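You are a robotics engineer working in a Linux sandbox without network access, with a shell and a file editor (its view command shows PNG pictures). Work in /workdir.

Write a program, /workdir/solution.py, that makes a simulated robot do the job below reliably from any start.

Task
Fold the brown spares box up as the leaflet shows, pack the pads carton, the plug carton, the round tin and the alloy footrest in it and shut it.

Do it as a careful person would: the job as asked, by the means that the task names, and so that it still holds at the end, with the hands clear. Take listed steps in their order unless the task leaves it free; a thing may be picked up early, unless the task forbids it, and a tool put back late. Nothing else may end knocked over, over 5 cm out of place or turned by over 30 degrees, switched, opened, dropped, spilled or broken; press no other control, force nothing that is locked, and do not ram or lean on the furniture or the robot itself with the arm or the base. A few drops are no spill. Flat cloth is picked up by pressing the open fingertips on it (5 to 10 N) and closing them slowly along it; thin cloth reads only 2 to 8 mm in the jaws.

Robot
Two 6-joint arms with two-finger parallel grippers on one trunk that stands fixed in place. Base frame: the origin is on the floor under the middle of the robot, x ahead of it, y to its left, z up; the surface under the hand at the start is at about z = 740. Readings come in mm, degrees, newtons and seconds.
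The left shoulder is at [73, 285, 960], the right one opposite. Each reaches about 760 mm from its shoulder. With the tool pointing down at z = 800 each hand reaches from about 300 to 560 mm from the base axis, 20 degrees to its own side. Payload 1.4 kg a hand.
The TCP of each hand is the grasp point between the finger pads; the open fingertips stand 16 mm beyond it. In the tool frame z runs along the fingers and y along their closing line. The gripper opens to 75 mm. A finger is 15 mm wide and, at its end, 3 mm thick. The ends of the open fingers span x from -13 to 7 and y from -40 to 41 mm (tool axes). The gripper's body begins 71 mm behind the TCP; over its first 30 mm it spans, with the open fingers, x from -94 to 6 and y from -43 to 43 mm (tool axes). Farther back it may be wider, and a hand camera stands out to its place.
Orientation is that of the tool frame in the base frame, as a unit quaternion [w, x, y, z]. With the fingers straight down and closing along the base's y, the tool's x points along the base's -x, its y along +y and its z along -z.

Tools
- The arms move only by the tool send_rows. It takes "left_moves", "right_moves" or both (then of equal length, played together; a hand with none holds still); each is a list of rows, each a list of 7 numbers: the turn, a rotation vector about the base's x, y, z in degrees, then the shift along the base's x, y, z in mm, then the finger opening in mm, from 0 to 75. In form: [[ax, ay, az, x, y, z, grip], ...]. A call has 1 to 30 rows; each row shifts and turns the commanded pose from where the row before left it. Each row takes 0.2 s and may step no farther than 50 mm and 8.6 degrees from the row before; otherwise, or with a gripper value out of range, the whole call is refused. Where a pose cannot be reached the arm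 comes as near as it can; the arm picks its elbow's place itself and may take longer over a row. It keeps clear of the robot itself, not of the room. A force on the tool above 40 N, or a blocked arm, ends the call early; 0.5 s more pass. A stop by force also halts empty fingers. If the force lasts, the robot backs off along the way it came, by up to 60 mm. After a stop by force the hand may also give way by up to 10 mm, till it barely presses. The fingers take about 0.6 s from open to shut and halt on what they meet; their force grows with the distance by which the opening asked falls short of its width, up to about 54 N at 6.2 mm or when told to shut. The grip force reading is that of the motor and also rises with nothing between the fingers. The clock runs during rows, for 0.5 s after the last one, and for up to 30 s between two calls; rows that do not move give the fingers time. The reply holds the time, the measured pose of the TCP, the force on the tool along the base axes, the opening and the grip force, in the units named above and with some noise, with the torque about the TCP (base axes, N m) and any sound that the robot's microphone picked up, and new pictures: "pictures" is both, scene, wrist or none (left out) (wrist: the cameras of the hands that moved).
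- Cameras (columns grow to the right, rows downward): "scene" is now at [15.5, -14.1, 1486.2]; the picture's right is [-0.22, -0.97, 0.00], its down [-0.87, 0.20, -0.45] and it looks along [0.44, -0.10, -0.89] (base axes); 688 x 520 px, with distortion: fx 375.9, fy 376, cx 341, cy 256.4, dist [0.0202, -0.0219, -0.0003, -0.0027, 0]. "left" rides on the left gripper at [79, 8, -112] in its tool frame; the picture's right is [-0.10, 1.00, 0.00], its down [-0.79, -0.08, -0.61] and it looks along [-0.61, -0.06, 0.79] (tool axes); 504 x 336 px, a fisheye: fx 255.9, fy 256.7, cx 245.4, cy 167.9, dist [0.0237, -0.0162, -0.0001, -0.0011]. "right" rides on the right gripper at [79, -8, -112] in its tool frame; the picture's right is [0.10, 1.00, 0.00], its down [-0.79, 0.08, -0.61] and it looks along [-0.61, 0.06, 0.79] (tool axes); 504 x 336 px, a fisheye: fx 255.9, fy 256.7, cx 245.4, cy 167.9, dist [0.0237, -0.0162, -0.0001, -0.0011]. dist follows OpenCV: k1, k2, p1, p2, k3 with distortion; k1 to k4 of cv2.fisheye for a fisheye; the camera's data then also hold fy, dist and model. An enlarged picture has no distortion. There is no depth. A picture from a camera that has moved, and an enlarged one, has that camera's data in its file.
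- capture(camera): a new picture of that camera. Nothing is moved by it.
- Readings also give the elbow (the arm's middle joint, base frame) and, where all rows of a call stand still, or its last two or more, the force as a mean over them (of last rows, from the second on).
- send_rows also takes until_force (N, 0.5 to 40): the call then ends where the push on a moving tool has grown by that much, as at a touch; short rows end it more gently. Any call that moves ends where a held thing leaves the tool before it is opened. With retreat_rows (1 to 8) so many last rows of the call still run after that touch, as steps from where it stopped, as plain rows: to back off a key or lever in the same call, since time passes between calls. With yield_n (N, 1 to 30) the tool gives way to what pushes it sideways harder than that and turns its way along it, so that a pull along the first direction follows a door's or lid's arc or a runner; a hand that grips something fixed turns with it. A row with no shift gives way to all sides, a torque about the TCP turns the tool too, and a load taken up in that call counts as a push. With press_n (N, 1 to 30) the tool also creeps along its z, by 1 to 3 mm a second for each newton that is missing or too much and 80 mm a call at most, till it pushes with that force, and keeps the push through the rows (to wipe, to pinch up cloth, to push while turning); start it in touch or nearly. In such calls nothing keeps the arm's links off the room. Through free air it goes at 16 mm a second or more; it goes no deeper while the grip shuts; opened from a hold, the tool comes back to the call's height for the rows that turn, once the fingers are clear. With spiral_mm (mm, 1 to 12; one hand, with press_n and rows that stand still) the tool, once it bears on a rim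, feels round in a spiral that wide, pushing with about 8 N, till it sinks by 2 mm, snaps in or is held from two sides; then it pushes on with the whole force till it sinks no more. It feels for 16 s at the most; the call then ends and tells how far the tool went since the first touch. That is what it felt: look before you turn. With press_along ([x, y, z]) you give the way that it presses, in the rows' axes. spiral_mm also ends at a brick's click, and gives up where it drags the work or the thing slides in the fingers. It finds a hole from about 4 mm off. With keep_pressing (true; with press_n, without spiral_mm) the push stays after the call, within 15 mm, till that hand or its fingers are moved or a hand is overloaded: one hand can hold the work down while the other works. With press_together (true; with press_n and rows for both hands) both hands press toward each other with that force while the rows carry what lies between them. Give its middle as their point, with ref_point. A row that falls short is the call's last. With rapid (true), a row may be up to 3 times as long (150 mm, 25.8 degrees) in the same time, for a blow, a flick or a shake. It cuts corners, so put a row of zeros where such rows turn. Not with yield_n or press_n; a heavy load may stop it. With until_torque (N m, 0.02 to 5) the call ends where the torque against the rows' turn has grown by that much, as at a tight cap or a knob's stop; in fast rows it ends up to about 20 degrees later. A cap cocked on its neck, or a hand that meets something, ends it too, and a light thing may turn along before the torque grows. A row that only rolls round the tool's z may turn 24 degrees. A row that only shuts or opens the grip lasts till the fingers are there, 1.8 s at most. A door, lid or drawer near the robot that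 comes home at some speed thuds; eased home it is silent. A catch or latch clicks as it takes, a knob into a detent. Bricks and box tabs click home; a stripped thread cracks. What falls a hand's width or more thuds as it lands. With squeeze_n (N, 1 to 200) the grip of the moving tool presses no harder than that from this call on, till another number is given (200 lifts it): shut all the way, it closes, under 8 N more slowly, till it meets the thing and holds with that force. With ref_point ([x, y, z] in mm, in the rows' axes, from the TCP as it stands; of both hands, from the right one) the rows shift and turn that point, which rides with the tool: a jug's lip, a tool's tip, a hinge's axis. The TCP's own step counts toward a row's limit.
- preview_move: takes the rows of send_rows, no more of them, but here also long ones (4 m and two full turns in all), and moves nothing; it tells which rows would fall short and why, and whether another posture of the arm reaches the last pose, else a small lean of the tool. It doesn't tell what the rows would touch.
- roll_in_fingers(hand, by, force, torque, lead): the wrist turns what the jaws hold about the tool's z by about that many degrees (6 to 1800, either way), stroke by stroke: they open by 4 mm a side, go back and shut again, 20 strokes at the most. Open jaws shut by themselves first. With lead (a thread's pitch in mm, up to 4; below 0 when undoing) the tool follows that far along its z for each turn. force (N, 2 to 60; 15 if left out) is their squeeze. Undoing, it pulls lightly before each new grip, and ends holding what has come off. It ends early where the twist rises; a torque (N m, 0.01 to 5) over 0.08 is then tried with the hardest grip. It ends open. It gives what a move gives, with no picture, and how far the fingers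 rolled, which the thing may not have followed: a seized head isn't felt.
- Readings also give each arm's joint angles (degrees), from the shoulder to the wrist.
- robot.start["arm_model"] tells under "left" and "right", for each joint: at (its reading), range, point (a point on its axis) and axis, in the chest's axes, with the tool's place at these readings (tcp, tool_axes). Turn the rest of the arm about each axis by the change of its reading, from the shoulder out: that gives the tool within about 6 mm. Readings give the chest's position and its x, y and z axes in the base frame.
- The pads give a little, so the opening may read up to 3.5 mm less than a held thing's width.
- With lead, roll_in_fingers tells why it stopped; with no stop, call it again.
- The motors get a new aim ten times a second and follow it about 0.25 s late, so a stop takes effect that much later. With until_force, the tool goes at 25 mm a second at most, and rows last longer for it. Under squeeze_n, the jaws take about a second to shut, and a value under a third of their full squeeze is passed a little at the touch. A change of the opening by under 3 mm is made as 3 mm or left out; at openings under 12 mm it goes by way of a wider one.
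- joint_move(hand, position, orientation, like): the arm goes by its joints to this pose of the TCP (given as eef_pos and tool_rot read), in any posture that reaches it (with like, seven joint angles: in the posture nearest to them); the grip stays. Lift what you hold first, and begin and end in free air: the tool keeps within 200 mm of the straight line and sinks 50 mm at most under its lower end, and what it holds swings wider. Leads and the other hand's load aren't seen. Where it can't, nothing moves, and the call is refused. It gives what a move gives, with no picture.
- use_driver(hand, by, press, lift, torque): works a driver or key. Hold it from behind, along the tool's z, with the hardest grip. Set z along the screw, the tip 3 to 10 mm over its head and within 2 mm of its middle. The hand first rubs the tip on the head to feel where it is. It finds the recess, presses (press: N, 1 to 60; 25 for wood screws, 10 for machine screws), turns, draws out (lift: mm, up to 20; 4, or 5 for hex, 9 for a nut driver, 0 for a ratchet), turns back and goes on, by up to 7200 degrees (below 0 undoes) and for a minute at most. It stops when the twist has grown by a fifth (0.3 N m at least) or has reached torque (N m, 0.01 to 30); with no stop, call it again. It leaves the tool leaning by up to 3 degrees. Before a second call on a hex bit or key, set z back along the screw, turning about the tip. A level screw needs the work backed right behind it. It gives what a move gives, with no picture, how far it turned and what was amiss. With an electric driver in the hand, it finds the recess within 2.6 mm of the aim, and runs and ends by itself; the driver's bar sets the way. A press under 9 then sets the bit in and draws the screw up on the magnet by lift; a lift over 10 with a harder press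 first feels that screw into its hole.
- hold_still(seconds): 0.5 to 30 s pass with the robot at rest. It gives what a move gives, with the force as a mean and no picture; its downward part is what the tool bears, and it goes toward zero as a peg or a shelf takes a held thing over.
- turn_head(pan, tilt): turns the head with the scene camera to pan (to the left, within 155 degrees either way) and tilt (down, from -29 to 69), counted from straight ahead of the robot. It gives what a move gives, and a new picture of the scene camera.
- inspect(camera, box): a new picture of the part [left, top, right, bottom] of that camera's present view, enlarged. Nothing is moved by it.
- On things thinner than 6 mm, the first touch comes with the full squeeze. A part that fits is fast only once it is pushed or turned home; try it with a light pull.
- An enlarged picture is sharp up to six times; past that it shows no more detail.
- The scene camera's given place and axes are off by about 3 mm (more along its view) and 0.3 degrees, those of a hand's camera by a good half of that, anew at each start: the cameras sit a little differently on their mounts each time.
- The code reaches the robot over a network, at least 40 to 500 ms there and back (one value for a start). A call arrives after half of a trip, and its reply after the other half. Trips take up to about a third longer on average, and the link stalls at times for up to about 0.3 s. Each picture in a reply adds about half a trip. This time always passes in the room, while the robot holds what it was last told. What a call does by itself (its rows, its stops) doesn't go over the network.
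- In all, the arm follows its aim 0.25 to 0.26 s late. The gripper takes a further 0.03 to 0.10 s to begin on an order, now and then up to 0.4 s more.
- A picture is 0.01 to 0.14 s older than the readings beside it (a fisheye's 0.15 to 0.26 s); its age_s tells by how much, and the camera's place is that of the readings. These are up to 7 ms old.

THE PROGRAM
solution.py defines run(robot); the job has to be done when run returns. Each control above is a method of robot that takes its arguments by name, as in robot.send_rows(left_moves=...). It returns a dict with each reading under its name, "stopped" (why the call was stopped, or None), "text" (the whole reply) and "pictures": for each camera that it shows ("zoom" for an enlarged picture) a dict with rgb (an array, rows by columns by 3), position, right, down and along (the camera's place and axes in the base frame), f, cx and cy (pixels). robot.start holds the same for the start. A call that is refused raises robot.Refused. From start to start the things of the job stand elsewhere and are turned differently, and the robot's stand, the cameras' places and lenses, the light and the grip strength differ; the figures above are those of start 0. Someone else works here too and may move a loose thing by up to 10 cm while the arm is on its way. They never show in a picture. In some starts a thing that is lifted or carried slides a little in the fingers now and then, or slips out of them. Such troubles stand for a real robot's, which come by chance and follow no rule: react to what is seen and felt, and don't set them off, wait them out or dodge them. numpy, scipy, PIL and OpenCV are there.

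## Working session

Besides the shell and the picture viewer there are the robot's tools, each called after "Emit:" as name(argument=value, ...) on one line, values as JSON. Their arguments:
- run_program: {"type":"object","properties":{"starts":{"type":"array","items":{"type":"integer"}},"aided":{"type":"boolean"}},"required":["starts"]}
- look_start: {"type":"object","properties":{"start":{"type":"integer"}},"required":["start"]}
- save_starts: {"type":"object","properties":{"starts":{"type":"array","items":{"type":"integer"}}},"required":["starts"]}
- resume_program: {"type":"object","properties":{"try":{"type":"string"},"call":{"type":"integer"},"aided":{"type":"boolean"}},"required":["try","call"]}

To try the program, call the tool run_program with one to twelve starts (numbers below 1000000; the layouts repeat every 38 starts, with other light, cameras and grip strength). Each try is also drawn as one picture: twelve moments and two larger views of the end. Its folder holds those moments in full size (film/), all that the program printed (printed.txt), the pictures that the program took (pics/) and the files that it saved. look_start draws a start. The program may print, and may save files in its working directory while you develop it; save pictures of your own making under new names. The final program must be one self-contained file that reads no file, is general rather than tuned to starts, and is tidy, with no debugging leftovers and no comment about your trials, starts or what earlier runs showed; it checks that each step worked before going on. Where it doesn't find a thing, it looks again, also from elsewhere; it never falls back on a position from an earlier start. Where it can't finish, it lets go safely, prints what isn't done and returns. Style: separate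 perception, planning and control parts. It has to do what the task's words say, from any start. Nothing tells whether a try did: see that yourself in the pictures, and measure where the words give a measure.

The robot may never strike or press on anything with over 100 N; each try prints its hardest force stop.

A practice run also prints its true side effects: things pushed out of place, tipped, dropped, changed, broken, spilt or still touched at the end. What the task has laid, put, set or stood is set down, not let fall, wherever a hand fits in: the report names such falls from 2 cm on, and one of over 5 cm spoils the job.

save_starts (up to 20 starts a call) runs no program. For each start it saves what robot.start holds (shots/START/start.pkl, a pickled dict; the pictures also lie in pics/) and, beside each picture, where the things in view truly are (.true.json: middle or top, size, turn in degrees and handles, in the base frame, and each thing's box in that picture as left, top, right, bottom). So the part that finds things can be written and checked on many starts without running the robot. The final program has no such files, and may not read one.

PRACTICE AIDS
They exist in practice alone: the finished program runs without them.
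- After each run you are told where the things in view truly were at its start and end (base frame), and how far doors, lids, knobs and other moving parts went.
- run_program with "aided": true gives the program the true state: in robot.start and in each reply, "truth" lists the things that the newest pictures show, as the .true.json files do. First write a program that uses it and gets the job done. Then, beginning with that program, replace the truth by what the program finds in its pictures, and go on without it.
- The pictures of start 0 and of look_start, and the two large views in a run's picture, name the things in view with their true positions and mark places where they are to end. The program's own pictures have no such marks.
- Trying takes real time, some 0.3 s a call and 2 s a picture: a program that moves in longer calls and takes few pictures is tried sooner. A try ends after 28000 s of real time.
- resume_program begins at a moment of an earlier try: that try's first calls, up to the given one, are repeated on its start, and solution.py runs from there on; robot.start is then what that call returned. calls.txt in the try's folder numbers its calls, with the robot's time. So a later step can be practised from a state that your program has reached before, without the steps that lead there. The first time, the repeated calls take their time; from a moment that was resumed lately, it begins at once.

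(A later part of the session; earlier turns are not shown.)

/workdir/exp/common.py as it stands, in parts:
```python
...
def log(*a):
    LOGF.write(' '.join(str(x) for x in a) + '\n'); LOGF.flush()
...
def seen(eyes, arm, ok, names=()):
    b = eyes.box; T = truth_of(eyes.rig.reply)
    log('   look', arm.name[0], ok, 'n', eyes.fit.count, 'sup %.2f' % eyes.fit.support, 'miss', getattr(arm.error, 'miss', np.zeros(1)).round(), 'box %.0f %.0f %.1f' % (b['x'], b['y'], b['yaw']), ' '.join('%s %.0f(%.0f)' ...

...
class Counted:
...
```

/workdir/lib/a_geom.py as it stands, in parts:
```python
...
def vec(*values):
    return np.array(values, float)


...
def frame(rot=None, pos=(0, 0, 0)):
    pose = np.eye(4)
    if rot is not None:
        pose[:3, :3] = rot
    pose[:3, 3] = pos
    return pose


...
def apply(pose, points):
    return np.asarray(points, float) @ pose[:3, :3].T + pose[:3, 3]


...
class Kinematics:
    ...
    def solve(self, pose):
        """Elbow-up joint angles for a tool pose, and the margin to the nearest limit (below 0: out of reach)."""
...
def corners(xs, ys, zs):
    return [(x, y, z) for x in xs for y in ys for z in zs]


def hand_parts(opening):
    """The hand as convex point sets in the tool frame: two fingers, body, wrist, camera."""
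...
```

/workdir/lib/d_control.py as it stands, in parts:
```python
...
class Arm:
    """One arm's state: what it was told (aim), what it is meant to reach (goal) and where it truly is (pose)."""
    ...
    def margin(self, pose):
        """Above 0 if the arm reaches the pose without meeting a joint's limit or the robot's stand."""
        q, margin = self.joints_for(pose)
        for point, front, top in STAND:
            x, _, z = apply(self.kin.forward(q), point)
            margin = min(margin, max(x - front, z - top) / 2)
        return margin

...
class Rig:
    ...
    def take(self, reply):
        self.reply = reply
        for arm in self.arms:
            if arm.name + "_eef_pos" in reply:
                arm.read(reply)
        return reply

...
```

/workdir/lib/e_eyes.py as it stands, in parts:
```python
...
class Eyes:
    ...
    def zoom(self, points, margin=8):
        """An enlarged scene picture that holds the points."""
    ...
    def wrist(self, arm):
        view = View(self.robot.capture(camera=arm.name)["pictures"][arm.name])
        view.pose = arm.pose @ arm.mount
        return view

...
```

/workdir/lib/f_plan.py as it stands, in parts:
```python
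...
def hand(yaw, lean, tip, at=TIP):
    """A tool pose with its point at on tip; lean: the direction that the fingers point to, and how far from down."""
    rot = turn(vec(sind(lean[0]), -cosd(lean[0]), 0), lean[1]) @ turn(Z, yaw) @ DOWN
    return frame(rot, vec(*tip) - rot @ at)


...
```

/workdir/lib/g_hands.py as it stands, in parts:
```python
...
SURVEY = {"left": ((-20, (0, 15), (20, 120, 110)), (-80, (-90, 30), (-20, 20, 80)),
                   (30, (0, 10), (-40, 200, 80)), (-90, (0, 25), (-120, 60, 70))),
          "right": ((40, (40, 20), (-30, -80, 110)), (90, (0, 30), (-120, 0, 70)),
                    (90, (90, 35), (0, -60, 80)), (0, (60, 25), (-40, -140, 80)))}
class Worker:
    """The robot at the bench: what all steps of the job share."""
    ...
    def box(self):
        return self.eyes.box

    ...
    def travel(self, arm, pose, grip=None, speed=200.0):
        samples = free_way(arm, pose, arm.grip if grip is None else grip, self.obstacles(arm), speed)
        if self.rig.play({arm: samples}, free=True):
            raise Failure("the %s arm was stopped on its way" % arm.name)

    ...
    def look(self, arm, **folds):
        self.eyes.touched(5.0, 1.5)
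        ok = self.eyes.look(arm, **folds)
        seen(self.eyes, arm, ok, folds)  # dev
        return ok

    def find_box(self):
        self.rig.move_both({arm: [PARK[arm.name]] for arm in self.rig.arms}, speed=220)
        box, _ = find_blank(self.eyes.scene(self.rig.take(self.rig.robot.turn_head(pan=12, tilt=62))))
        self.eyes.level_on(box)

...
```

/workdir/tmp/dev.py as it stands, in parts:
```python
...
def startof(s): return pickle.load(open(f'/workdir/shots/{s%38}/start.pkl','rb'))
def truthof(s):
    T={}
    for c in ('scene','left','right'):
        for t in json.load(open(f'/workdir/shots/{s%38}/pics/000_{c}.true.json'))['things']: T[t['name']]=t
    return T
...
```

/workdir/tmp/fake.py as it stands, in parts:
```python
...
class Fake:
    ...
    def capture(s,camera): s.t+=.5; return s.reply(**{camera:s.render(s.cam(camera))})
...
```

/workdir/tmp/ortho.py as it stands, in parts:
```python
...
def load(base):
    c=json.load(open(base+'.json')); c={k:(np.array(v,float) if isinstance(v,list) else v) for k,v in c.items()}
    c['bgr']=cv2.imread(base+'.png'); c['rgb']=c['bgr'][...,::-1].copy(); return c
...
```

```bash
cd /workdir; cat lib/h_fold.py exp/common.py exp/e16.py exp/e17.py tmp/build.sh tmp/s.sh tmp/c.sh tmp/dev.py tmp/lay.py tmp/fake.py
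```

```text
# ======================================================================
# The job: folding
# ======================================================================

class Folder(Worker):
    """Folds the blank up."""

    def stroke(self, arm, jaw, inset, start, lean):
        """The outer pad bears on the panel's edge and carries it up while the hand rolls inward over its heel."""
        steps = []
        for angle in np.linspace(-3, lean, int(lean / 3.5) + 1)[1:]:
            heel = np.interp(angle, (5, 20), (inset, 3))
            span = jaw.span(angle, heel, start)
            steps.append(jaw.standing(angle, heel, span, 17 - angle / 10, grip=min(arm.grip, span - 15), inward=2))
        self.bear(arm, steps, 22 - lean / 12, speed=70)
        tell(self.rig, " lever %d %.0f" % (lean, span), arm, jaw.frame, jaw.heel(arm.opening))  # dev

    def pinch(self, arm, jaw, inset, lean):
        """Shut the jaws on the half raised panel and bend it far past upright."""
        path = zip(np.linspace(inset, 5, 5), np.linspace(arm.opening - 6, 0, 5))
        self.bear(arm, [jaw.standing(0, u, max(g, 3), 10, grip=g) for u, g in path] + [jaw.standing(0, 5, 3, 10, wait=0.6)],
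                  10, squeeze_n=200)
        tell(self.rig, " pinch", arm, jaw.frame, jaw.heel(arm.opening))  # dev
        steps = [jaw.standing(a, 5, 3, 10 + a / 15) for a in np.linspace(0, lean, 8)]
        for step, angle in zip(steps, np.linspace(0, lean, 8)):
            step.push[3:] += jaw.axis * crease_moment(90 + angle, jaw.length) / 1000
        self.bear(arm, steps + steps[-1:] * 2, 14, speed=100)
        tell(self.rig, " bent %d" % lean, arm, jaw.frame, jaw.heel(arm.opening))  # dev

    def lever(self, arm, jaw, start, lean, bend):
        """Stand across the crease and work the panel further up. Returns whether the jaws got it by its faces."""
        wide = min(75.0, jaw.depth + 24)
        inset = min(13.0, wide - jaw.depth - 7)
        self.rig.move(arm, jaw.standing(-3, inset, wide, height=60, grip=wide), jaw.standing(-3, inset, wide, height=10), speed=110)
        press = 22 if start < 30 else 14
        self.bear(arm, [jaw.standing(-3, inset, wide, force, wait=0.6, both=True) for force in (3, press - 5, press - 5)], press, speed=40)
        half = inset + 0.42 * jaw.depth - 3
        span = max(half, jaw.span(0, inset, start))
        self.bear(arm, [jaw.standing(-3, inset, span, press - 5, grip=half, wait=0.8, both=True)] * 2, press, squeeze_n=18)
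        tell(self.rig, " shut", arm, jaw.frame, jaw.heel(arm.opening))  # dev
        pinched = start > 15 and arm.opening < half + 9
        if pinched:
            self.pinch(arm, jaw, inset, min(lean, bend))
        else:
            self.stroke(arm, jaw, inset, start, min(lean, 42) if start < 5 else lean)
        now, inset, wide = np.degrees(np.arcsin(jaw.frame[:3, 0] @ arm.goal[:3, 2])), 6, 40 if pinched else min(wide, 68)
        self.rig.move(arm, jaw.standing(now, inset, wide, min(8.0, -arm.push[2]), grip=wide, wait=0.8), squeeze_n=200)
        self.rig.hold_measured([arm], 8)
        self.rig.move(arm, jaw.standing(min(now, 10 if pinched else 30), inset, wide, height=12),
                      jaw.standing(0, inset + 6, wide, height=50), jaw.standing(0, 25, 75, height=75, grip=75), speed=130, free=True)
        return pinched

    def crease(self, arm, name, along, camera, place, tilt=0.0, bend=58):
        """Lever a flat panel up till the jaws can take it, and bend it that far past upright.
        tilt helps the wrist with that last bend."""
        for _ in range(10):
            self.bring(*place, 25)
            self.park(self.rig.other(arm))
            stance = name, along, camera, tilt * (self.box[name] > 30)
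            above = Straddle(self.box, *stance).standing(0, 25, 75, height=75).pose
            if max(distance(arm.goal, above)[0] / 30, distance(arm.goal, above)[1] / 10) > 1:
                self.travel(arm, above, 75)
                self.look(arm)
            jaw = Straddle(self.box, *stance)
            start = self.box[name]
            pinched = self.lever(arm, jaw, start, jaw.greatest_lean(arm, 58 if start > 30 and bend > 20 else 48), bend)
            tell(self.rig, name)  # dev
            self.eyes.touched()
            self.look(arm, **{name: (0, 90)})
            if pinched and self.box[name] >= (55 if bend > 20 else 25):
                return
        raise Failure("the %s panel does not stay up" % name)

    def flatten(self, arm, name, along, camera, press):
        """While the other hand holds the blank, lay a raised panel over as far as it goes, so that it keeps square."""
        jaw = Straddle(self.box, name, along, camera)
        reach, outward = jaw.depth - 9, jaw.frame[:3, 0]

        def touch(angle, lean, force):
            pose = jaw.pose(lean, reach * cosd(angle) + 2 * sind(angle), reach * sind(angle) + 3, jaw.heel(0))
            return Step(pose, 0, force * (Z * cosd(angle) - outward * sind(angle)))
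        first = jaw.pose(4, reach * cosd(self.box[name]) + 16, reach - 4, jaw.heel(0))
        self.travel(arm, raised(first, 40), 0)
        self.rig.move(arm, first, touch(90, 2, 1), touch(110, -3, 2), touch(128, -9, 4), touch(144, -15, 5), speed=90)
        tell(self.rig, " over", arm, jaw.frame, jaw.heel(0))  # dev
        self.bear(arm, [touch(152, -18, force) for force in (press / 2, press - 5, press - 5, press - 5)], press,
                  along=-Z * 0.92 - outward * 0.39, speed=40)
        tell(self.rig, " pressed", arm, jaw.frame, jaw.heel(0))  # dev
        self.rig.hold_measured([arm], 8)
        self.rig.move(arm, touch(125, -9, 1), touch(100, 0, 0), raised(touch(75, 4, 0).pose, 15), raised(first, 45), speed=120)
        self.eyes.box = self.box.changed(**{name: 78.0})
        tell(self.rig, name)  # dev

    def tuck_ear(self, arm, name):
        """Take an ear by its faces and turn it far past square. Returns whether the jaws had it."""
        holder = self.rig.other(arm)
        around = holder.hulls(holder.goal, 0)

        def merit(stance):
            poses = [ear_grip(self.box, name, angle, *stance).pose for angle in (12, 40, 75, 110, 148)]
            return min(min(2 * arm.margin(pose), clearance(arm.hulls(pose, 30), around))
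                       for pose in poses + [raised(poses[0], 45), raised(poses[2], 45)]) - abs(stance[1]) / 2
        stance = max(((sense, tilt) for sense in (1, -1) for tilt in (0, 14, -14, 22, -22)), key=merit)
        log("  stance", stance, round(merit(stance)))  # dev
        self.travel(arm, raised(ear_grip(self.box, name, 12, *stance).pose, 45), 50)
        self.look(arm)
        start = ear_grip(self.box, name, 12, *stance).pose
        self.rig.move(arm, raised(start, 35), start, speed=90, free=True)
        self.rig.move(arm, Step(start, 0, wait=0.8))
        tell(self.rig, " got " + name, arm, self.box.pose)  # dev
        held = arm.opening > 1
        self.rig.move(arm, *(ear_grip(self.box, name, angle, *stance) for angle in (*range(30, 151, 15), 150)), speed=130)
        tell(self.rig, " turned " + name, arm, self.box.pose)  # dev
        if getattr(self, 'dwell', 0): self.rig.take(self.rig.robot.hold_still(seconds=self.dwell)); tell(self.rig, " dwelt")  # dev
        back = [ear_grip(self.box, name, angle, *stance).pose for angle in range(135, 74, -15)]
        self.rig.move(arm, *back, Step(back[-1], 34, wait=0.6), raised(back[-1], 50), speed=130)
        tell(self.rig, " left " + name)  # dev
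        self.eyes.box = self.box.changed(**{name: 75.0})
        return held

    def tuck_ears(self, arm, names, spot, lean, press):
        """One hand holds the floor down while the other turns two ears in."""
        holder = self.rig.other(arm)
        self.travel(arm, self.box.pose @ hand(0, (90 * holder.side, 35), (0, 190 * arm.side, 110)), 50)
        self.hold(holder, self.box.pose @ hand(0, (90 * arm.side, lean), (*spot, CARD)), press)
        for name in names:
            self.tuck_ear(arm, name)

    def roll_front(self, arm):
        """Raise the front wall, roll its top and inner wall over the ears and squeeze the tabs home."""
        self.travel(arm, front_path(self.box)[0][0].pose, 0)
        self.look(arm)
        enter, rise, roll, shut = front_path(self.box)
        jaw = Straddle(self.box, "front", 0, -X)  # dev
        self.rig.trace = lambda extra: tell(self.rig, " x%s" % (extra[:3] @ jaw.frame[:3, :3]).round(), arm, jaw.frame, jaw.heel(arm.opening - 3))  # dev
        self.rig.move(arm, *enter, speed=70)
        self.rig.move(arm, *rise, speed=80)
        self.rig.trace(np.zeros(6))  # dev
        self.rig.follow(arm, roll, within=7)
        self.rig.trace = None  # dev
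        for step in shut + shut[-1:]:
            self.rig.move(arm, step, speed=40)
            tell(self.rig, " squeezed", arm, jaw.frame, jaw.heel(arm.opening - 3))  # dev
        tip = arm.point(TIP)
        for rise, press, grip in ((66, 0, 9), (58, 6, 9), (56, 14, 9), (55, 22, 9), (54, 28, 9), (54, 33, 9), (54, 33, 0), (54, 33, 9)):
            stop = self.rig.move(arm, hem_press(self.box, tip, rise, press, grip), speed=70)
            tell(self.rig, " palm %d z %.0f" % (press, arm.point(PALM)[2] - TABLE_Z), arm, jaw.frame, jaw.heel(arm.opening - 3))  # dev
            if press == 22: self.rig.robot.capture(camera="right"); self.rig.robot.capture(camera="left")  # dev
        self.rig.move(arm, hem_press(self.box, tip, 60, 0, 9), hem_press(self.box, tip, 66, 0, 30))
        tell(self.rig, " opened", arm, jaw.frame, jaw.heel(arm.opening))  # dev
        self.rig.move(arm, raised(arm.goal, 70), speed=100)
        tell(self.rig, "front")  # dev
        self.eyes.box = self.box.changed(front=90.0, top=90.0, inner=90.0, near=88.0, far=88.0, near_front=90.0, far_front=90.0)

    def raise_back(self, arm):
        """Lift the lid by its flap till the back wall stands upright, and let it down again as far as it springs."""
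        def start(out, up):
            return frame(pos=self.box.pose[:3, 1] * out + Z * up) @ lid_touch(self.box, 0, 0, 178, -48).pose
        self.travel(arm, start(45, 60), 0)
        self.look(arm)
        rows = ((0, 0, 178), (12, 6, 175), (28, 9, 172), (45, 10, 165), (62, 10, 150), (78, 10, 140), (92, 12, 135), (92, 24, 135))
        path = [lid_touch(self.box, *row, -48) for row in rows]
        self.rig.move(arm, start(45, 0), *path[:3], speed=90)
        tell(self.rig, " lifted", arm)  # dev
        self.rig.move(arm, *path[3:], speed=110)
        tell(self.rig, " upright", arm)  # dev
        self.rig.move(arm, *path[-2:2:-1], lid_touch(self.box, 28, 0, 165, -48, 0), lid_touch(self.box, 22, 0, 235, -48, 0), speed=130)
        tell(self.rig, "back")  # dev
        self.eyes.box = self.box.changed(back=40.0, lid=2.0)

    def shut_lid(self):
        """The left hand brings the lid down; the right steadies the box and then steers the flap inside the front wall."""
        left, right = self.left, self.right
        front = Straddle(self.box, "front", 0, -X)
        self.hold(right, front.pose(-60, -9, 56, front.heel(0)), 15)
        self.travel(left, lid_touch(self.box, 22, 0, 235, -48).pose, 0)
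        rows = ((24, 0, 155, -48), (45, 5, 150, -48), (62, 8, 145, -48), (78, 10, 140, -48), (92, 12, 135, -48),
                (92, 30, 125, -45), (92, 48, 110, -36))
        self.rig.move(left, *(lid_touch(self.box, *row) for row in rows), speed=110)
        tell(self.rig, " half", left)  # dev
        self.rig.hold_measured([right], 8)
        self.rig.move(right, front.pose(-50, 50, 70, front.heel(0)), front.pose(-15, 55, 63, front.heel(0)), speed=130)
        self.rig.follow(left, [lid_touch(self.box, 92, 58, 102, -30), lid_touch(self.box, 91, 68, 95, -25)])
        tell(self.rig, " low", left)  # dev
        self.rig.robot.capture(camera="right")  # dev
        for u in (20, 0, -14):
            self.rig.follow(right, [Step(front.pose(-15, u, 63, front.heel(0)), 0, -front.frame[:3, 0] * 3)])
            tell(self.rig, " flap", right, front.frame, front.heel(0))  # dev
        self.rig.move_both({left: [lid_touch(self.box, 90, 82, 95, -25, 5)],
                            right: [Step(front.pose(-15, -9, 62, front.heel(0)), 0, -front.frame[:3, 0] * 3)]}, speed=40)
        tell(self.rig, " in", left)  # dev
        self.rig.move(right, front.pose(-15, 40, 70, front.heel(0)))
        self.rig.move(left, lid_touch(self.box, 90, 91, 95, -25, 12), lid_touch(self.box, 90, 91, 95, -25, 12), speed=40)
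        tell(self.rig, " home", left)  # dev
        self.rig.move(left, lid_touch(self.box, 90, 90, 95, -25, 0), raised(lid_touch(self.box, 90, 90, 95, -25).pose, 70), speed=70)
        self.eyes.box = self.box.changed(back=90.0, lid=90.0, flap=90.0, near_back=90.0, far_back=90.0)
        tell(self.rig, "shut")  # dev


# ---------------------------------------------------------------- development helpers
import json, time
np.set_printoptions(linewidth=220, suppress=True, precision=1)
LOGF = open('log.txt', 'w')
SHORT = {'left side':'near','right side':'far','left front ear':'near_front','right front ear':'far_front','left back ear':'near_back','right back ear':'far_back','front wall':'front','wall top':'top','inner wall':'inner','back wall':'back','lid':'lid','lid flap':'flap','left lid wing':'near_wing','right lid wing':'far_wing'}
def log(*a):
    LOGF.write(' '.join(str(x) for x in a) + '\n'); LOGF.flush()
def truth_of(reply):
    t = reply.get('truth') or []
    if isinstance(t, dict): t = t.get('things', [])
    out = {}
    for x in t:
        n = x['name']
        if n == 'brown spares box': out['box'] = (*x['centre'], x['yaw'], x['tilt'])
        elif n[17:] in SHORT and abs(x['now']) > 1.9: out[SHORT[n[17:]]] = x['now']
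    return out
LAST = {}
def tell(rig, tag, arm=None, ref=None, at=(1.5, 0, 16)):
    s = f"[{rig.reply.get('t')}] {tag}"
    if arm is not None and arm.name + '_moment' in rig.reply:
        dq = arm.kin.solve(arm.aim)[0] - arm.q; J = arm.kin.jacobian(arm.q)
        tau = -(np.degrees(J[:3].T @ arm.force) / 1000 + J[3:].T @ vec(*rig.reply[arm.name + '_moment']))
        with open('joints.txt', 'a') as f: f.write('%-22s dq %s tau %s lead %s trim %s\n' % (tag, dq.round(1), np.array2string(tau, precision=2), arm.lead.round(1), arm.trim.round(1)))
    if arm is not None:
        ref = inverse(ref) if ref is not None else np.eye(4)
        tip = apply(ref @ arm.pose, at)
        s += f" {arm.name[0]} g {arm.opening} gF {rig.reply.get(arm.name + '_finger_force'):.0f} tip {tip.round()} off {(tip - apply(ref @ arm.goal, at)).round()} rot {rotvec(arm.pose[:3, :3] @ arm.goal[:3, :3].T).round()} F {arm.force.round()} lag %.0f/%.0f" % distance(arm.aim, arm.kin.forward(arm.q))
    T = truth_of(rig.reply); now = {k: T.get(k, 0) for k in list(T) + list(LAST)} if T else {}
    new = {k: v for k, v in now.items() if np.abs(np.subtract(v, LAST.get(k, 0))).max() > 1.01}; LAST.update(new)
    if rig.reply.get('stopped'):
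        with open('stops.txt', 'a') as f: f.write(tag + '\n' + rig.reply['text'][:1500] + '\n')
    text = rig.reply.get('text') or ''; k = text.lower().find('sound')
    log(s.replace('. ', ' ').replace('.]', ']').replace('  ', ' '), '|', ' '.join(f'{k}={v:.0f}' if k != 'box' else '(%d %d %d %d %d)' % v for k, v in new.items()), (rig.reply.get('stopped') or '').split(' (the read')[0].split('; the comm')[0].replace('stopped in ', 'STOP ').replace('the force on the tool passed its limit at', 'F').replace('the arm was ', ''), text[k:k + 80].split('\n')[0] if k >= 0 else '')
def seen(eyes, arm, ok, names=()):
    b = eyes.box; T = truth_of(eyes.rig.reply)
    log('   look', arm.name[0], ok, 'n', eyes.fit.count, 'sup %.2f' % eyes.fit.support, 'miss', getattr(arm.error, 'miss', np.zeros(1)).round(), 'box %.0f %.0f %.1f' % (b['x'], b['y'], b['yaw']), ' '.join('%s %.0f(%.0f)' % (k, b[k], T.get(k, 0)) for k in names))

import pickle, base64, io, zlib, os
class Counted:
    def __init__(self, robot, calls=0): self._r, self.calls, self.start, self.Refused = robot, calls, robot.start, robot.Refused
    def __getattr__(self, name):
        f = getattr(self._r, name)
        def g(*a, **k):
            self.calls += 1
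            return f(*a, **k)
        return g
def _flat(o, seen):
    if isinstance(o, Counted): return ('@robot',)
    if type(o).__name__ in ('function', 'Fit'): return None
    if isinstance(o, np.ndarray): return None if o.size > 50000 else o
    if globals().get(type(o).__name__) is type(o):
        if id(o) in seen: return ('@ref', id(o))
        seen.add(id(o)); return ('@obj', id(o), type(o).__name__, _flat(o.__dict__, seen))
    if isinstance(o, dict): return {k: _flat(v, seen) for k, v in o.items()}
    if isinstance(o, (list, tuple)): return type(o)(_flat(v, seen) for v in o)
    return o
def _unflat(o, seen, robot):
    if isinstance(o, tuple) and o and isinstance(o[0], str) and o[0][:1] == '@':
        if o[0] == '@robot': return robot
        if o[0] == '@ref': return seen[o[1]]
        x = seen[o[1]] = object.__new__(globals()[o[2]]); x.__dict__.update(_unflat(o[3], seen, robot)); return x
    if isinstance(o, dict): return {k: _unflat(v, seen, robot) for k, v in o.items()}
    if isinstance(o, (list, tuple)): return type(o)(_unflat(v, seen, robot) for v in o)
    return o
def checkpoint(name, job):
    robot = job.rig.robot
    open(f'ck_{name}_{robot.calls}.pkl', 'wb').write(pickle.dumps((robot.calls, _flat(job, set())))); log('CHECKPOINT', name, robot.calls)
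def restore(robot):
    robot = Counted(robot)
    saved = [pickle.loads(zlib.decompress(base64.b64decode(c))) for c in CK]
    saved = [(calls, _unflat(job, {}, robot)) for calls, job in saved]
    robot.calls, job = min(saved, key=lambda s: abs(s[1].rig.reply['t'] - robot.start.get('t', s[1].rig.reply['t'])) + np.abs(np.subtract(s[1].rig.reply.get('left_eef_pos', 0), robot.start.get('left_eef_pos', 0))).sum())
    log('restored', robot.calls, job.rig.reply['t'], robot.start.get('t'))
    job.rig.take(robot.capture(camera='scene'))
    return job
CK = None
def peek(job, cam, point, half=22):
    """zoom of a wrist camera round a world point"""
    v = View(dict(job.rig.robot.start['pictures'][cam.name])) if cam.name in job.rig.robot.start.get('pictures', {}) else None
    c = apply(inverse(cam.pose @ cam.mount), point); r = np.hypot(*c[:2]); t = np.arctan2(r, c[2])
    px = vec(250, 168) + 256 * t * c[:2] / r
    job.rig.robot.inspect(camera=cam.name, box=[int(np.clip(px[0] - 1.5 * half, 0, 503 - 3 * half)), int(np.clip(px[1] - half, 0, 335 - 2 * half)), int(np.clip(px[0] + 1.5 * half, 3 * half, 503)), int(np.clip(px[1] + half, 2 * half, 335))])

def sync(job, *names):
    T = {}
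    for x in job.rig.take(job.rig.robot.capture(camera='scene')).get('truth') or []:
        if x['name'][17:] in SHORT: T[SHORT[x['name'][17:]]] = x['now']
    job.eyes.box = job.box.changed(**{n: T[n] for n in names if n in T}); log('sync', {n: round(T[n]) for n in names if n in T})
def run(robot):
    job = restore(robot) if CK else Folder(Counted(robot))
    L, R = job.left, job.right
    def stage(n): 
        if getattr(job, 'stage', 0) < n <= LAST_STAGE: job.stage = n; return True
    if stage(1):
        job.find_box()
        b = vec(job.box['x'], job.box['y'])
        job.variant = min(VARIANTS, key=lambda v: np.linalg.norm(b - v[0]))[1]; log('variant', job.variant)
        job.survey(L); job.bring(385, 105); job.park(L); job.survey(R); job.bring(378, 110, yaw=6); checkpoint('placed', job)
    if stage(2):
        job.crease(L, 'far', 35, Y, (372, 110)); job.crease(L, 'near', 30, Y, (395, 110), 20)
        job.hold(R, job.box.pose @ hand(0, (90, 25), (-10, -110, CARD)), 20)
        job.flatten(L, 'near', 35, Y, 15); job.flatten(L, 'far', 35, Y, 28); job.lift_off(R); checkpoint('sides', job)
    if stage(3):
        for name in job.variant: job.crease(L, name, 0, -X, (365, 165), 0, 0)
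        sync(job, 'top', 'inner'); checkpoint('inner', job)
    if stage(4):
        job.bring(375, 0, yaw=2)
        job.tuck_ears(L, ('near_back', 'far_back'), (-10, -105), 25, 20); job.lift_off(R)
        job.tuck_ears(R, ('far_front', 'near_front'), (-10, 112), 25, 20); job.lift_off(L); checkpoint('ears', job)
    if stage(5):
        job.travel(R, front_path(job.box)[0][0].pose, 0); job.hold(L, job.box.pose @ hand(0, (-90, 20), (-20, 42, CARD)), 20); 
        for wall in (68, 60):
            job.roll_front(R, wall); sync(job, 'top', 'inner', 'front', 'near', 'far', 'near_front', 'far_front')
            if job.box['front'] > 85: break
        job.lift_off(L); checkpoint('front', job)
        job.dwell = 25; job.tuck_ears(L, ('near_back',), (-10, -20), 25, 20); job.lift_off(R); tell(job.rig, 'creep')
    if stage(6):
        job.crease(L, 'far_wing', 235, Y, (375, -90)); job.crease(L, 'near_wing', 235, Y, (395, -90), 20)
        job.hold(R, job.box.pose @ hand(0, (90, 20), (-10, 130, CARD)), 20)
        job.flatten(L, 'near_wing', 250, Y, 28); job.flatten(L, 'far_wing', 250, Y, 28); job.lift_off(R)
        job.crease(L, 'flap', 0, -X, (390, -90), 0, 0); checkpoint('wings', job)
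    if stage(7):
        job.hold(R, job.box.pose @ hand(0, (90, 25), (-20, -20, CARD)), 15); job.raise_back(L); job.lift_off(R); checkpoint('back', job)
    if stage(8):
        job.shut_lid(); job.park(L); job.park(R); job.rig.take(job.rig.robot.hold_still(seconds=3)); job.rig.take(job.rig.robot.capture(camera='scene')); tell(job.rig, 'end')
LAST_STAGE = 5
VARIANTS = [([415.0, 91.0], ('inner',)), ([431.0, 122.0], ('inner',)), ([438.0, 161.0], ('top',)), ([322.0, 78.0], ('top',)), ([452.0, 61.0], ('inner',)), ([394.0, 43.0], ('top',))]
def run(robot):
    job = restore(robot)
    L, R = job.left, job.right
    for a in (L, R): a.posture = list(robot.start[a.name + '_joint angles'])
    job.travel(R, front_path(job.box)[0][0].pose, 0); job.hold(L, job.box.pose @ hand(0, (-90, 20), (-35, 42, CARD)), 20)
    job.roll_front(R); sync(job, 'top', 'inner', 'front', 'near', 'far', 'near_front', 'far_front')
    job.lift_off(L); checkpoint('front', job)
#!/bin/bash
# usage: build.sh experiment.py [checkpoint.pkl ...]
cd /workdir; cat lib/[a-k]_*.py exp/common.py $1 > solution.py
shift
if [ -n "$1" ]; then python3 -c "
import base64,zlib,sys
print('CK =',repr([base64.b64encode(zlib.compress(open(f,'rb').read())).decode() for f in sys.argv[1:]]))" "$@" >> solution.py; fi
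python3 -m py_compile solution.py
#!/bin/bash
# s.sh RUN [grep -v pattern]: compact log of every start of a run
for d in /workdir/runs/$(printf %03d $1)_*; do echo "== $(basename $d)"; grep -v "${2:-^zzz}" $d/log.txt | sed -E 's/ lag [0-9]+\/[0-9]+//; s/ miss \[[^]]*\]//; s/ 74[12] / /; s/ +/ /g; s/\[ /[/g; s/\.0\b//g; s/-0\b/0/g; s/ \| *$//' | cut -c1-210; done
#!/bin/bash
# c.sh RUNDIR from to [grep -v]: compact slice of one log
grep -v "${4:-^zzz}" /workdir/runs/$1/log.txt | sed -n "/$2/,/$3/p" | sed -E 's/ lag [0-9]+\/[0-9]+//; s/ miss \[[^]]*\]//; s/ 74[12] / /; s/ +/ /g; s/\[ /[/g; s/\.0\b//g; s/-0\b/0/g; s/ \| *$//; s/ rot \[[^]]*\]//' | cut -c1-170
import sys,glob,json,pickle,os
sys.path.insert(0,'/workdir/tmp')
from mont import mont
for f in sorted(glob.glob('/workdir/lib/[a-f]_*.py')): exec(compile(open(f).read(),f,'exec'))
def loadview(base):
    c=json.load(open(base+'.json')); c['rgb']=cv2.imread(base+'.png')[...,::-1].copy(); return View(c)
def startof(s): return pickle.load(open(f'/workdir/shots/{s%38}/start.pkl','rb'))
def truthof(s):
    T={}
    for c in ('scene','left','right'):
        for t in json.load(open(f'/workdir/shots/{s%38}/pics/000_{c}.true.json'))['things']: T[t['name']]=t
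    return T
def draw(view,box,cam=None,fit=None,k=1.0,col=(0,255,0)):
    im=cv2.resize(view.rgb[...,::-1].copy(),None,fx=k,fy=k,interpolation=cv2.INTER_CUBIC)
    fr=box.frames()
    for n,p in PANELS.items():
        o=p.outline; pts=np.concatenate([np.linspace(a,b,8) for a,b in zip(o,np.roll(o,-1,0))])
        uv=(view.project(apply(fr[n],np.c_[pts,np.full(len(pts),CARD)]),cam)+0.5)*k-0.5
        cv2.polylines(im,[np.round(np.clip(uv,-5e3,5e3)*8).astype(np.int32)],True,col,1,cv2.LINE_AA,3)
    if fit is not None and fit.count:
        for p,g in zip(fit.pixels,fit.good): cv2.circle(im,tuple(int(x) for x in (p+0.5)*k),1,(255,255,0) if g else (0,0,255),-1)
    return im
from dev import *
for s in map(int,sys.argv[1:]):
    T=truthof(s); print(s,' '.join('%s(%d,%d,%d)'%(n.split()[0][:5],*T[n]['centre'][:2],T[n].get('yaw',0)) for n in ('brown spares box','pads carton','plug carton','round tin','alloy footrest') if n in T))
"""dry run of solution.py against an ideal robot that shows a drawn flat blank: catches plain bugs and reach failures"""
import sys,pickle,os,numpy as np,cv2
sys.path.insert(0,'/workdir/tmp')
os.makedirs('/tmp/dry',exist_ok=True); os.chdir('/tmp/dry')
S={}; exec(compile(open('/workdir/solution.py').read(),'solution.py','exec'),S)
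import json
from scipy.spatial.transform import Rotation
class Fake:
    class Refused(Exception): pass
    def __init__(s,n,box=None):
        s.start=pickle.load(open(f'/workdir/shots/{n}/start.pkl','rb'))
        T=[t for t in json.load(open(f'/workdir/shots/{n}/pics/000_scene.true.json'))['things'] if t['name']=='brown spares box'][0]
        s.box=box or S['Box'](*T['centre'][:2],T['yaw']); s.t=0; s.calls=0; s.pics=0
        s.pose={h:S['read_pose'](s.start,h) for h in ('left','right')}; s.open={h:75. for h in s.pose}
        s.mount={h:S['inverse'](s.pose[h])@S['View'](s.start['pictures'][h]).given for h in s.pose}
        s.scene=dict(s.start['pictures']['scene'])
    def reply(s,**pics):
        r=dict(t=round(s.t,1),stopped=None,text='',pictures=pics); s.calls+=1; s.pics+=len(pics)
        for h,T in s.pose.items():
            x,y,z,w=Rotation.from_matrix(T[:3,:3]).as_quat()
            r.update({h+'_eef_pos':T[:3,3].tolist(),h+'_tool_rot':[w,x,y,z],h+'_opening':s.open[h],h+'_ft_force':[0,0,0],h+'_finger_force':5,h+'_joint angles':[0]*7})
        return r
    def render(s,c):
        c=dict(c); c['rgb']=np.full(c['rgb'].shape,60,np.uint8); v=S['View'](c); fr=s.box.frames()
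        for n,p in S['PANELS'].items():
            o=p.outline; pts=np.concatenate([np.linspace(a,b,8) for a,b in zip(o,np.roll(o,-1,0))])
            uv=v.project(S['apply'](fr[n],np.c_[pts,np.full(len(pts),2.8)]))
            cv2.fillPoly(c['rgb'],[np.round(np.clip(uv,-4e3,4e3)*8).astype(np.int32)],(170,135,95),cv2.LINE_8,3)
        return c
    def cam(s,camera):
        if camera=='scene': return s.scene
        T=s.pose[camera]@s.mount[camera]
        return dict(s.start['pictures'][camera],position=T[:3,3],right=T[:3,0],down=T[:3,1],along=T[:3,2])
    def capture(s,camera): s.t+=.5; return s.reply(**{camera:s.render(s.cam(camera))})
    def turn_head(s,pan,tilt):
        R=S['turn'](S['Z'],pan)@S['turn'](S['Y'],tilt); s.scene.update(right=-R[:,1],down=-R[:,2],along=R[:,0]); return s.capture('scene')
    def inspect(s,camera,box):
        c=dict(s.cam(camera)); k=min(688/(box[2]-box[0]),516/(box[3]-box[1])); s.t+=.5
        c.update(f=c['f']*k,cx=344-k*((box[0]+box[2])/2-c['cx']),cy=258-k*((box[1]+box[3])/2-c['cy']),rgb=np.zeros((516,688,3)))
        for x in ('fy','dist','model'): c.pop(x)
        return s.reply(zoom=s.render(c))
    def send_rows(s,left_moves=None,right_moves=None,**k):
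        s.sq=k.get('squeeze_n',getattr(s,'sq',200))
        for h,rows in (('left',left_moves),('right',right_moves)):
            if not rows: continue
            assert len(rows)<=30; n=len(rows)
            for r in rows:
                assert np.linalg.norm(r[:3])<=8.6 and np.linalg.norm(r[3:6])<=50 and 0<=r[6]<=75,r
                s.pose[h]=S['frame'](S['turn'](r[:3])@s.pose[h][:3,:3],s.pose[h][:3,3]+r[3:6]); s.open[h]=r[6]+(20 if s.sq<20 and 0<r[6]<55 and s.calls%3==0 else 0)
        s.t+=.2*n+.8; return s.reply()
    def joint_move(s,hand,position,orientation,like=None):
        w,x,y,z=orientation; s.pose[hand]=S['frame'](Rotation.from_quat([x,y,z,w]).as_matrix(),position); s.t+=1.5; return s.reply()
    def hold_still(s,seconds): s.t+=seconds; return s.reply()
def stub(s,a,**k):
    s.box=s.box.changed(**{n:min(hi,(75 if n not in ("inner","flap","top") else 42)) for n,(lo,hi) in k.items()}); return True
if __name__=='__main__':
    f=Fake(int(sys.argv[1]))
    if S.get("CK"):
        j=S["restore"](f); f.box=j.box; f.pose={a.name:a.aim for a in j.rig.arms}
    S["Eyes"].look=stub; S["seen"]=lambda *a: None
    S['FRICTION_LAG'][:]=0; S['STIFFNESS'][:]=1e5
    S['run'](f); print('dry run ended: t',round(f.t),'calls',f.calls,'pics',f.pics)
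```

```bash
cd /workdir; ls runs | tail -30; ls runs/049_start23 runs/049_start23/pics | head -40; cat tmp/mont.py; python3 - <<'E'
import json
T=json.load(open('shots/0/pics/000_scene.true.json'))
for t in T['things']:
    if not t['name'].startswith('brown spares box:') : print(t)
E
```

```text
035_start23
035_start29
035_start35
036_start23
037_start23
038_start23
039_start15
039_start23
039_start29
040_start29
041_start29
042_start29
043_start29
044_start29
045_start29
046_start29
047_start15
047_start23
047_start29
048_start15
049_start15
049_start19
049_start23
049_start29
049_start35
049_start37
050_start23
051_start23
052_start23
053_start23
runs/049_start23:
calls.txt
ck_ears_229.pkl
ck_front_257.pkl
ck_inner_179.pkl
ck_placed_33.pkl
ck_sides_143.pkl
film
film.png
joints.txt
log.txt
pics
printed.txt
solution.py
stops.txt

runs/049_start23/pics:
000_left.json
000_left.png
000_right.json
000_right.png
000_scene.json
000_scene.png
002_scene.json
002_scene.png
003_zoom.json
003_zoom.png
006_left.json
006_left.png
008_left.json
008_left.png
011_left.json
011_left.png
014_left.json
014_left.png
023_left.json
023_left.png
028_right.json
028_right.png
030_right.json
import cv2, numpy as np, sys
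def mont(files, cols, out, scale=1.0, labels=None):
    ims=[cv2.imread(f) if isinstance(f,str) else f for f in files]
    ims=[cv2.resize(i,None,fx=scale,fy=scale,interpolation=cv2.INTER_AREA if scale<1 else cv2.INTER_CUBIC) for i in ims]
    h=max(i.shape[0] for i in ims); w=max(i.shape[1] for i in ims)
    rows=(len(ims)+cols-1)//cols
    M=np.zeros((rows*h,cols*w,3),np.uint8)
    for k,i in enumerate(ims):
        r,c=divmod(k,cols); M[r*h:r*h+i.shape[0],c*w:c*w+i.shape[1]]=i
        if labels: cv2.putText(M,str(labels[k]),(c*w+5,r*h+20),0,0.6,(0,255,255),2)
    cv2.imwrite(out,M)
{'name': 'brown spares box', 'centre': [319.0, 23.0, 741.0], 'size': [183.0, 173.0, 3.0], 'yaw': 41.0, 'tilt': 0, 'foot_top_z': [740.0, 743.0], 'box': [231, 250, 351, 354]}
{'name': 'pads carton', 'centre': [398.0, -225.0, 750.0], 'size': [82.0, 48.0, 21.0], 'yaw': 61.0, 'tilt': 0, 'foot_top_z': [740.0, 761.0], 'box': [374, 222, 415, 253]}
{'name': 'brown spares box inside', 'top': [318.0, 25.0, 743.0], 'size': [156.0, 136.0], 'yaw': 41.0}
{'name': 'plug carton', 'centre': [610.0, -132.0, 750.0], 'size': [85.0, 26.0, 20.0], 'yaw': 32.0, 'tilt': 0, 'foot_top_z': [740.0, 760.0], 'box': [318, 157, 349, 187]}
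{'name': 'round tin', 'centre': [360.0, -388.0, 750.0], 'size': [48.0, 48.0, 20.0], 'yaw': -67.0, 'tilt': 0, 'foot_top_z': [740.0, 760.0], 'box': [457, 226, 482, 250]}
{'name': 'alloy footrest', 'centre': [300.0, -242.0, 750.0], 'size': [96.0, 20.0, 20.0], 'yaw': -61.0, 'tilt': 0, 'foot_top_z': [740.0, 760.0], 'box': [396, 258, 434, 293]}
{'name': 'brown spares box left side', 'centre': [229.0, -53.0, 741.0], 'moves': 'turns', 'axis': [-0.65, 0.76, 0.0], 'pivot': [249.0, -36.0, 741.0], 'now': 0.0, 'shut_open': [90.0, 0.0], 'box': [301, 288, 370, 355]}
{'name': 'brown spares box back wall', 'centre': [245.0, 109.0, 741.0], 'moves': 'turns', 'axis': [0.76, 0.65, 0.0], 'pivot': [262.0, 89.0, 741.0], 'now': -0.0, 'shut_open': [90.0, 0.0], 'box': [212, 301, 299, 363]}
{'name': 'brown spares box left back ear', 'centre': [156.0, 32.0, 741.0], 'handles': [[149.0, 56.0, 741.0]], 'moves': 'turns', 'axis': [0.76, 0.65, 0.0], 'pivot': [174.0, 9.0, 741.0], 'now': 0.0, 'shut_open': [90.0, 0.0]}
{'name': 'brown spares box front wall', 'centre': [392.0, -63.0, 741.0], 'moves': 'turns', 'axis': [-0.76, -0.65, 0.0], 'pivot': [375.0, -43.0, 741.0], 'now': -0.0, 'shut_open': [90.0, 0.0], 'box': [297, 227, 366, 287]}
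{'name': 'brown spares box right side', 'centre': [409.0, 100.0, 741.0], 'moves': 'turns', 'axis': [0.65, -0.76, 0.0], 'pivot': [388.0, 83.0, 741.0], 'now': -0.0, 'shut_open': [90.0, 0.0], 'box': [214, 261, 268, 300]}
{'name': 'brown spares box left front ear', 'centre': [302.0, -139.0, 741.0], 'handles': [[325.0, -149.0, 741.0]], 'moves': 'turns', 'axis': [-0.76, -0.65, 0.0], 'pivot': [282.0, -117.0, 741.0], 'now': -0.0, 'shut_open': [90.0, 0.0], 'box': [351, 269, 382, 302]}
{'name': 'brown spares box wall top', 'centre': [412.0, -86.0, 741.0], 'moves': 'turns', 'axis': [-0.76, -0.65, 0.0], 'pivot': [409.0, -83.0, 741.0], 'now': -0.0, 'shut_open': [90.0, 0.0], 'box': [301, 225, 366, 268]}
{'name': 'brown spares box right back ear', 'centre': [335.0, 186.0, 741.0], 'handles': [[317.0, 200.0, 741.0]], 'moves': 'turns', 'axis': [0.76, 0.65, 0.0], 'pivot': [355.0, 164.0, 741.0], 'now': 0.0, 'shut_open': [90.0, 0.0], 'box': [197, 287, 231, 321]}
{'name': 'brown spares box lid', 'centre': [175.0, 192.0, 741.0], 'moves': 'turns', 'axis': [0.76, 0.65, 0.0], 'pivot': [228.0, 129.0, 741.0], 'now': -0.0, 'shut_open': [90.0, 0.0], 'box': [152, 323, 264, 390]}
{'name': 'brown spares box inner wall', 'centre': [431.0, -108.0, 741.0], 'handles': [[443.0, -122.0, 741.0]], 'moves': 'turns', 'axis': [-0.76, -0.65, 0.0], 'pivot': [414.0, -88.0, 741.0], 'now': -0.0, 'shut_open': [90.0, 0.0], 'box': [317, 211, 378, 266]}
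```

View /workdir/start0/pics/000_scene.png

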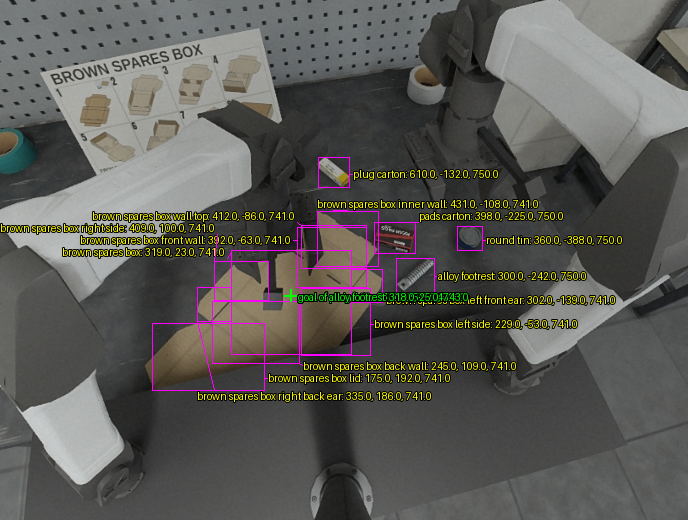

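```bash
cd /workdir/tmp; cat > r1.py <<'E'
from dev import *
st=startof(0); R=Arm('right',st); L=Arm('left',st)
print(R.kin.base,R.kin.limits, R.kin.wrist_in_tool)
for j6 in (0,45,90,115):
  out=[]
  for lean in range(0,75,10):
    best=0
    for r in range(300,800,5):
        p=hand(j6,(0,lean),R.kin.base*(1,1,0)+(r,0,744))
        if R.kin.solve(p)[1]>3: best=r
    p=hand(j6,(0,lean),R.kin.base*(1,1,0)+(best,0,744))
    low=[round(apply(p,h)[:,2].min()-740) for h in hand_parts(50)]
    out.append((lean,best,low))
  print(j6,out)
rows=[]
for s in range(38):
    T=truthof(s)
    t=[(n.split()[0][:4],*np.round(T[n]['centre'][:2]).astype(int).tolist(),int(T[n]['yaw']),int(np.linalg.norm(np.array(T[n]['centre'][:2])-R.kin.base[:2]))) for n in ('pads carton','plug carton','round tin','alloy footrest') if n in T]
    b=T['brown spares box']; print(s,'box',int(b['centre'][0]),int(b['centre'][1]),int(b['yaw']),' '.join('%s(%d,%d,%d r%d)'%x for x in t))
E
python3 r1.py
```

```text
[  59.7 -300.   919.2] [[-148.  173.]
 [ -88.  118.]
 [   2.  175.]
 [ -88.   88.]
 [   2.  178.]
 [-118.  118.]] [-4.40905361e+01 -4.69525044e-03 -1.66237419e+02]
0 [(0, 480, [4, 4, 86, 121, 126]), (10, 525, [3, 3, 84, 121, 107]), (20, 570, [2, 2, 79, 118, 85]), (30, 615, [2, 2, 72, 111, 60]), (40, 655, [1, 1, 63, 101, 34]), (50, 695, [1, 1, 52, 88, 7]), (60, 725, [0, 0, 39, 72, -20]), (70, 745, [0, 0, 26, 55, -47])]
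45 [(0, 495, [4, 4, 86, 121, 126]), (10, 540, [7, 0, 78, 116, 109]), (20, 585, [9, -4, 67, 109, 90]), (30, 625, [11, -7, 54, 97, 67]), (40, 665, [13, -11, 40, 83, 43]), (50, 700, [15, -14, 25, 67, 17]), (60, 730, [17, -16, 9, 49, -9]), (70, 745, [18, -18, -7, 29, -34])]
90 [(0, 525, [4, 4, 86, 121, 126]), (10, 570, [8, -1, 76, 113, 120]), (20, 615, [13, -6, 63, 102, 111]), (30, 655, [16, -10, 49, 88, 99]), (40, 690, [20, -14, 33, 72, 83]), (50, 720, [23, -17, 17, 53, 66]), (60, 740, [26, -20, 0, 33, 46]), (70, 750, [27, -22, -17, 12, 25])]
115 [(0, 545, [4, 4, 86, 121, 126]), (10, 590, [8, -1, 70, 108, 126]), (20, 630, [11, -5, 51, 92, 120]), (30, 670, [14, -10, 31, 73, 108]), (40, 705, [17, -14, 11, 52, 94]), (50, 730, [20, -17, -10, 30, 76]), (60, 745, [22, -24, -31, 7, 57]), (70, 750, [18, -43, -50, -17, 36])]
0 box 319 23 41 pads(398,-225,61 r346) plug(610,-132,32 r575) roun(360,-388,-67 r312) allo(300,-242,-61 r247)
1 box 373 203 -22 pads(283,-154,-109 r266) plug(363,-99,102 r363) roun(488,-113,-23 r467) allo(423,-63,-99 r433)
2 box 412 230 -13 pads(392,-27,-28 r430) plug(526,-2,-23 r553) roun(454,-194,-25 r408) allo(276,-83,-11 r306)
3 box 324 182 18 pads(223,-91,-31 r265) plug(388,-351,80 r332) roun(346,-237,-93 r293) allo(509,-5,-169 r537)
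4 box 346 110 -25 pads(343,-184,161 r306) plug(558,-130,-170 r526) roun(515,-6,-16 r541) allo(537,-243,29 r480)
5 box 340 229 14 pads(372,-17,-172 r421) plug(533,-28,40 r545) roun(299,-187,71 r264) allo(430,-141,-157 r402)
6 box 416 288 -9 pads(436,-318,160 r376) plug(566,-28,-151 r574) roun(412,-1,22 r462) allo(353,-105,-134 r352)
7 box 436 144 -5 pads(523,-240,156 r467) plug(558,-116,81 r531) roun(422,-156,-177 r389) allo(232,-233,-169 r184)
8 box 427 103 21 pads(289,-179,-115 r259) plug(566,-128,56 r534) roun(393,-246,15 r337) allo(507,-328,23 r448)
9 box 323 225 34 pads(515,-135,49 r484) plug(357,-74,-63 r373) roun(190,-83,75 r253) allo(267,-331,43 r209)
10 box 410 248 -25 pads(390,-143,155 r365) plug(361,-229,-12 r309) roun(611,-45,123 r607) allo(481,-48,-173 r490)
11 box 463 238 21 pads(438,-195,180 r392) plug(588,-53,-23 r583) roun(432,-44,-45 r451) allo(694,-62,122 r677)
12 box 294 140 7 pads(371,-294,-49 r311) plug(308,-140,78 r295) roun(384,-160,-23 r353) allo(477,-71,111 r476)
13 box 438 184 -14 pads(307,-111,123 r311) plug(564,-222,-158 r510) roun(372,-429,95 r337) allo(472,-161,-8 r435)
14 box 307 89 -30 pads(472,-78,4 r468) plug(562,-166,111 r519) roun(473,-200,160 r425) allo(296,-133,42 r289)
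15 box 415 91 -2 pads(313,-242,144 r259) plug(372,-407,125 r330) roun(613,-305,-178 r553) allo(423,-274,144 r364)
16 box 469 212 5 pads(285,-79,-34 r315) plug(634,-196,-10 r583) roun(455,-282,109 r395) allo(468,-126,28 r443)
17 box 477 208 -29 pads(471,-54,-72 r479) plug(433,-215,-10 r382) roun(339,-184,-19 r302) allo(565,-193,-24 r516)
18 box 476 362 -23 pads(342,64,-126 r460) plug(466,32,133 r524) roun(312,-128,110 r305) allo(500,-83,-22 r490)
19 box 322 78 16 pads(498,-246,146 r441) plug(496,-152,142 r460) roun(237,-187,63 r210) allo(344,-290,-93 r284)
20 box 378 139 -19 pads(538,-170,41 r495) plug(415,-238,-10 r360) roun(310,-258,-82 r253) allo(254,-166,-84 r236)
21 box 427 180 -3 pads(227,-84,-137 r273) plug(406,-86,154 r407) roun(430,-205,-76 r382) allo(304,-225,-31 r255)
22 box 392 269 14 pads(305,60,-10 r435) plug(460,-74,55 r459) roun(403,-222,160 r352) allo(323,-69,139 r350)
23 box 452 61 -5 pads(259,-254,86 r204) plug(587,-304,-89 r527) roun(416,-264,-146 r358) allo(343,-297,-91 r283)
24 box 375 233 8 pads(489,-15,-113 r515) plug(653,35,-157 r681) roun(514,-170,168 r472) allo(355,-126,119 r342)
25 box 434 279 31 pads(262,-65,101 r310) plug(549,-154,-127 r510) roun(373,-164,73 r341) allo(359,12,-139 r432)
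26 box 465 201 -15 pads(439,-283,-113 r379) plug(621,-120,-117 r589) roun(460,-85,89 r454) allo(375,-131,131 r357)
27 box 326 328 1 pads(409,-42,-91 r434) plug(567,-65,-11 r559) roun(260,-183,100 r231) allo(413,-240,50 r358)
28 box 264 195 -35 pads(368,-101,-39 r366) plug(370,-209,-57 r323) roun(284,-224,143 r236) allo(498,-225,60 r444)
29 box 438 161 -4 pads(418,-280,-76 r358) plug(616,-212,-139 r563) roun(504,-158,74 r466) allo(291,-259,166 r234)
30 box 495 243 13 pads(367,-264,-161 r309) plug(490,-50,-165 r497) roun(212,-34,155 r306) allo(390,-15,122 r436)
31 box 432 77 -3 pads(396,-259,18 r338) plug(460,-370,-86 r406) roun(233,-145,157 r232) allo(436,-174,-15 r396)
32 box 340 174 9 pads(308,-100,-77 r318) plug(458,-115,90 r439) roun(401,-280,-40 r341) allo(251,-232,-85 r203)
33 box 506 111 12 pads(592,-162,-14 r549) plug(516,-243,-22 r459) roun(399,-136,-126 r376) allo(670,-284,-36 r610)
34 box 379 114 -33 pads(371,-254,156 r314) plug(495,-155,-21 r458) roun(498,-344,-47 r440) allo(317,-137,-165 r304)
35 box 431 122 14 pads(466,-210,160 r416) plug(563,-105,70 r539) roun(528,-387,-56 r476) allo(329,-354,-101 r274)
36 box 365 196 -33 pads(502,-96,-180 r487) plug(351,-197,45 r308) roun(512,-172,93 r470) allo(618,22,-85 r644)
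37 box 394 43 27 pads(384,-244,-137 r329) plug(500,-421,92 r456) roun(630,-289,-161 r570) allo(562,-205,26 r511)
```

```bash
cd /workdir; cat > exp/e18.py <<'E'
def run(robot):
    job = Worker(Counted(robot)); R = job.right
    job.find_box()
    job.eyes.zoom(np.array(corners((170, 730), (-480, 110), (750,)), float), 0)
    T = {t['name']: t for t in job.rig.take(job.rig.robot.capture(camera='scene'))['truth']}
    json.dump(list(T.values()), open('truth.json', 'w')); np.save('level.npy', job.eyes.level)
    names = [n for n in ('pads carton', 'plug carton', 'round tin', 'alloy footrest') if n in T]
    for n in names:
        job.eyes.zoom(vec(*T[n]['centre']) + np.array(corners((-70, 70), (-70, 70), (0,)), float), 0)
    poses = []
    for yaw, lean, tip in SURVEY['right']:
        for back in (0, 50, 100, 150, 200):
            pose = frame(pos=-Y * back) @ job.box.pose @ hand(yaw, lean, tip)
            if R.margin(pose) > 2:
                job.travel(R, pose); ok = job.eyes.look(R); seen(job.eyes, R, ok); break
    for n in names:
        c = vec(*T[n]['centre']); az = np.degrees(np.arctan2(c[1] + 300, c[0] - 60))
        options = [hand(T[n]['yaw'] + f, (az, lean), c + Z * 60) for lean in (0, 15, 30, 45) for f in (0, 180)]
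        options = [p for p in options if R.margin(p) > 2]
        if options:
            try:
                job.travel(R, options[0], 75); v = job.eyes.wrist(R); poses.append((n, job.rig.robot.calls, v.pose, R.pose))
            except Failure as e: log(e)
    pickle.dump(poses, open('poses.pkl', 'wb'))
E
tmp/build.sh exp/e18.py
```

```text
(no output)
```

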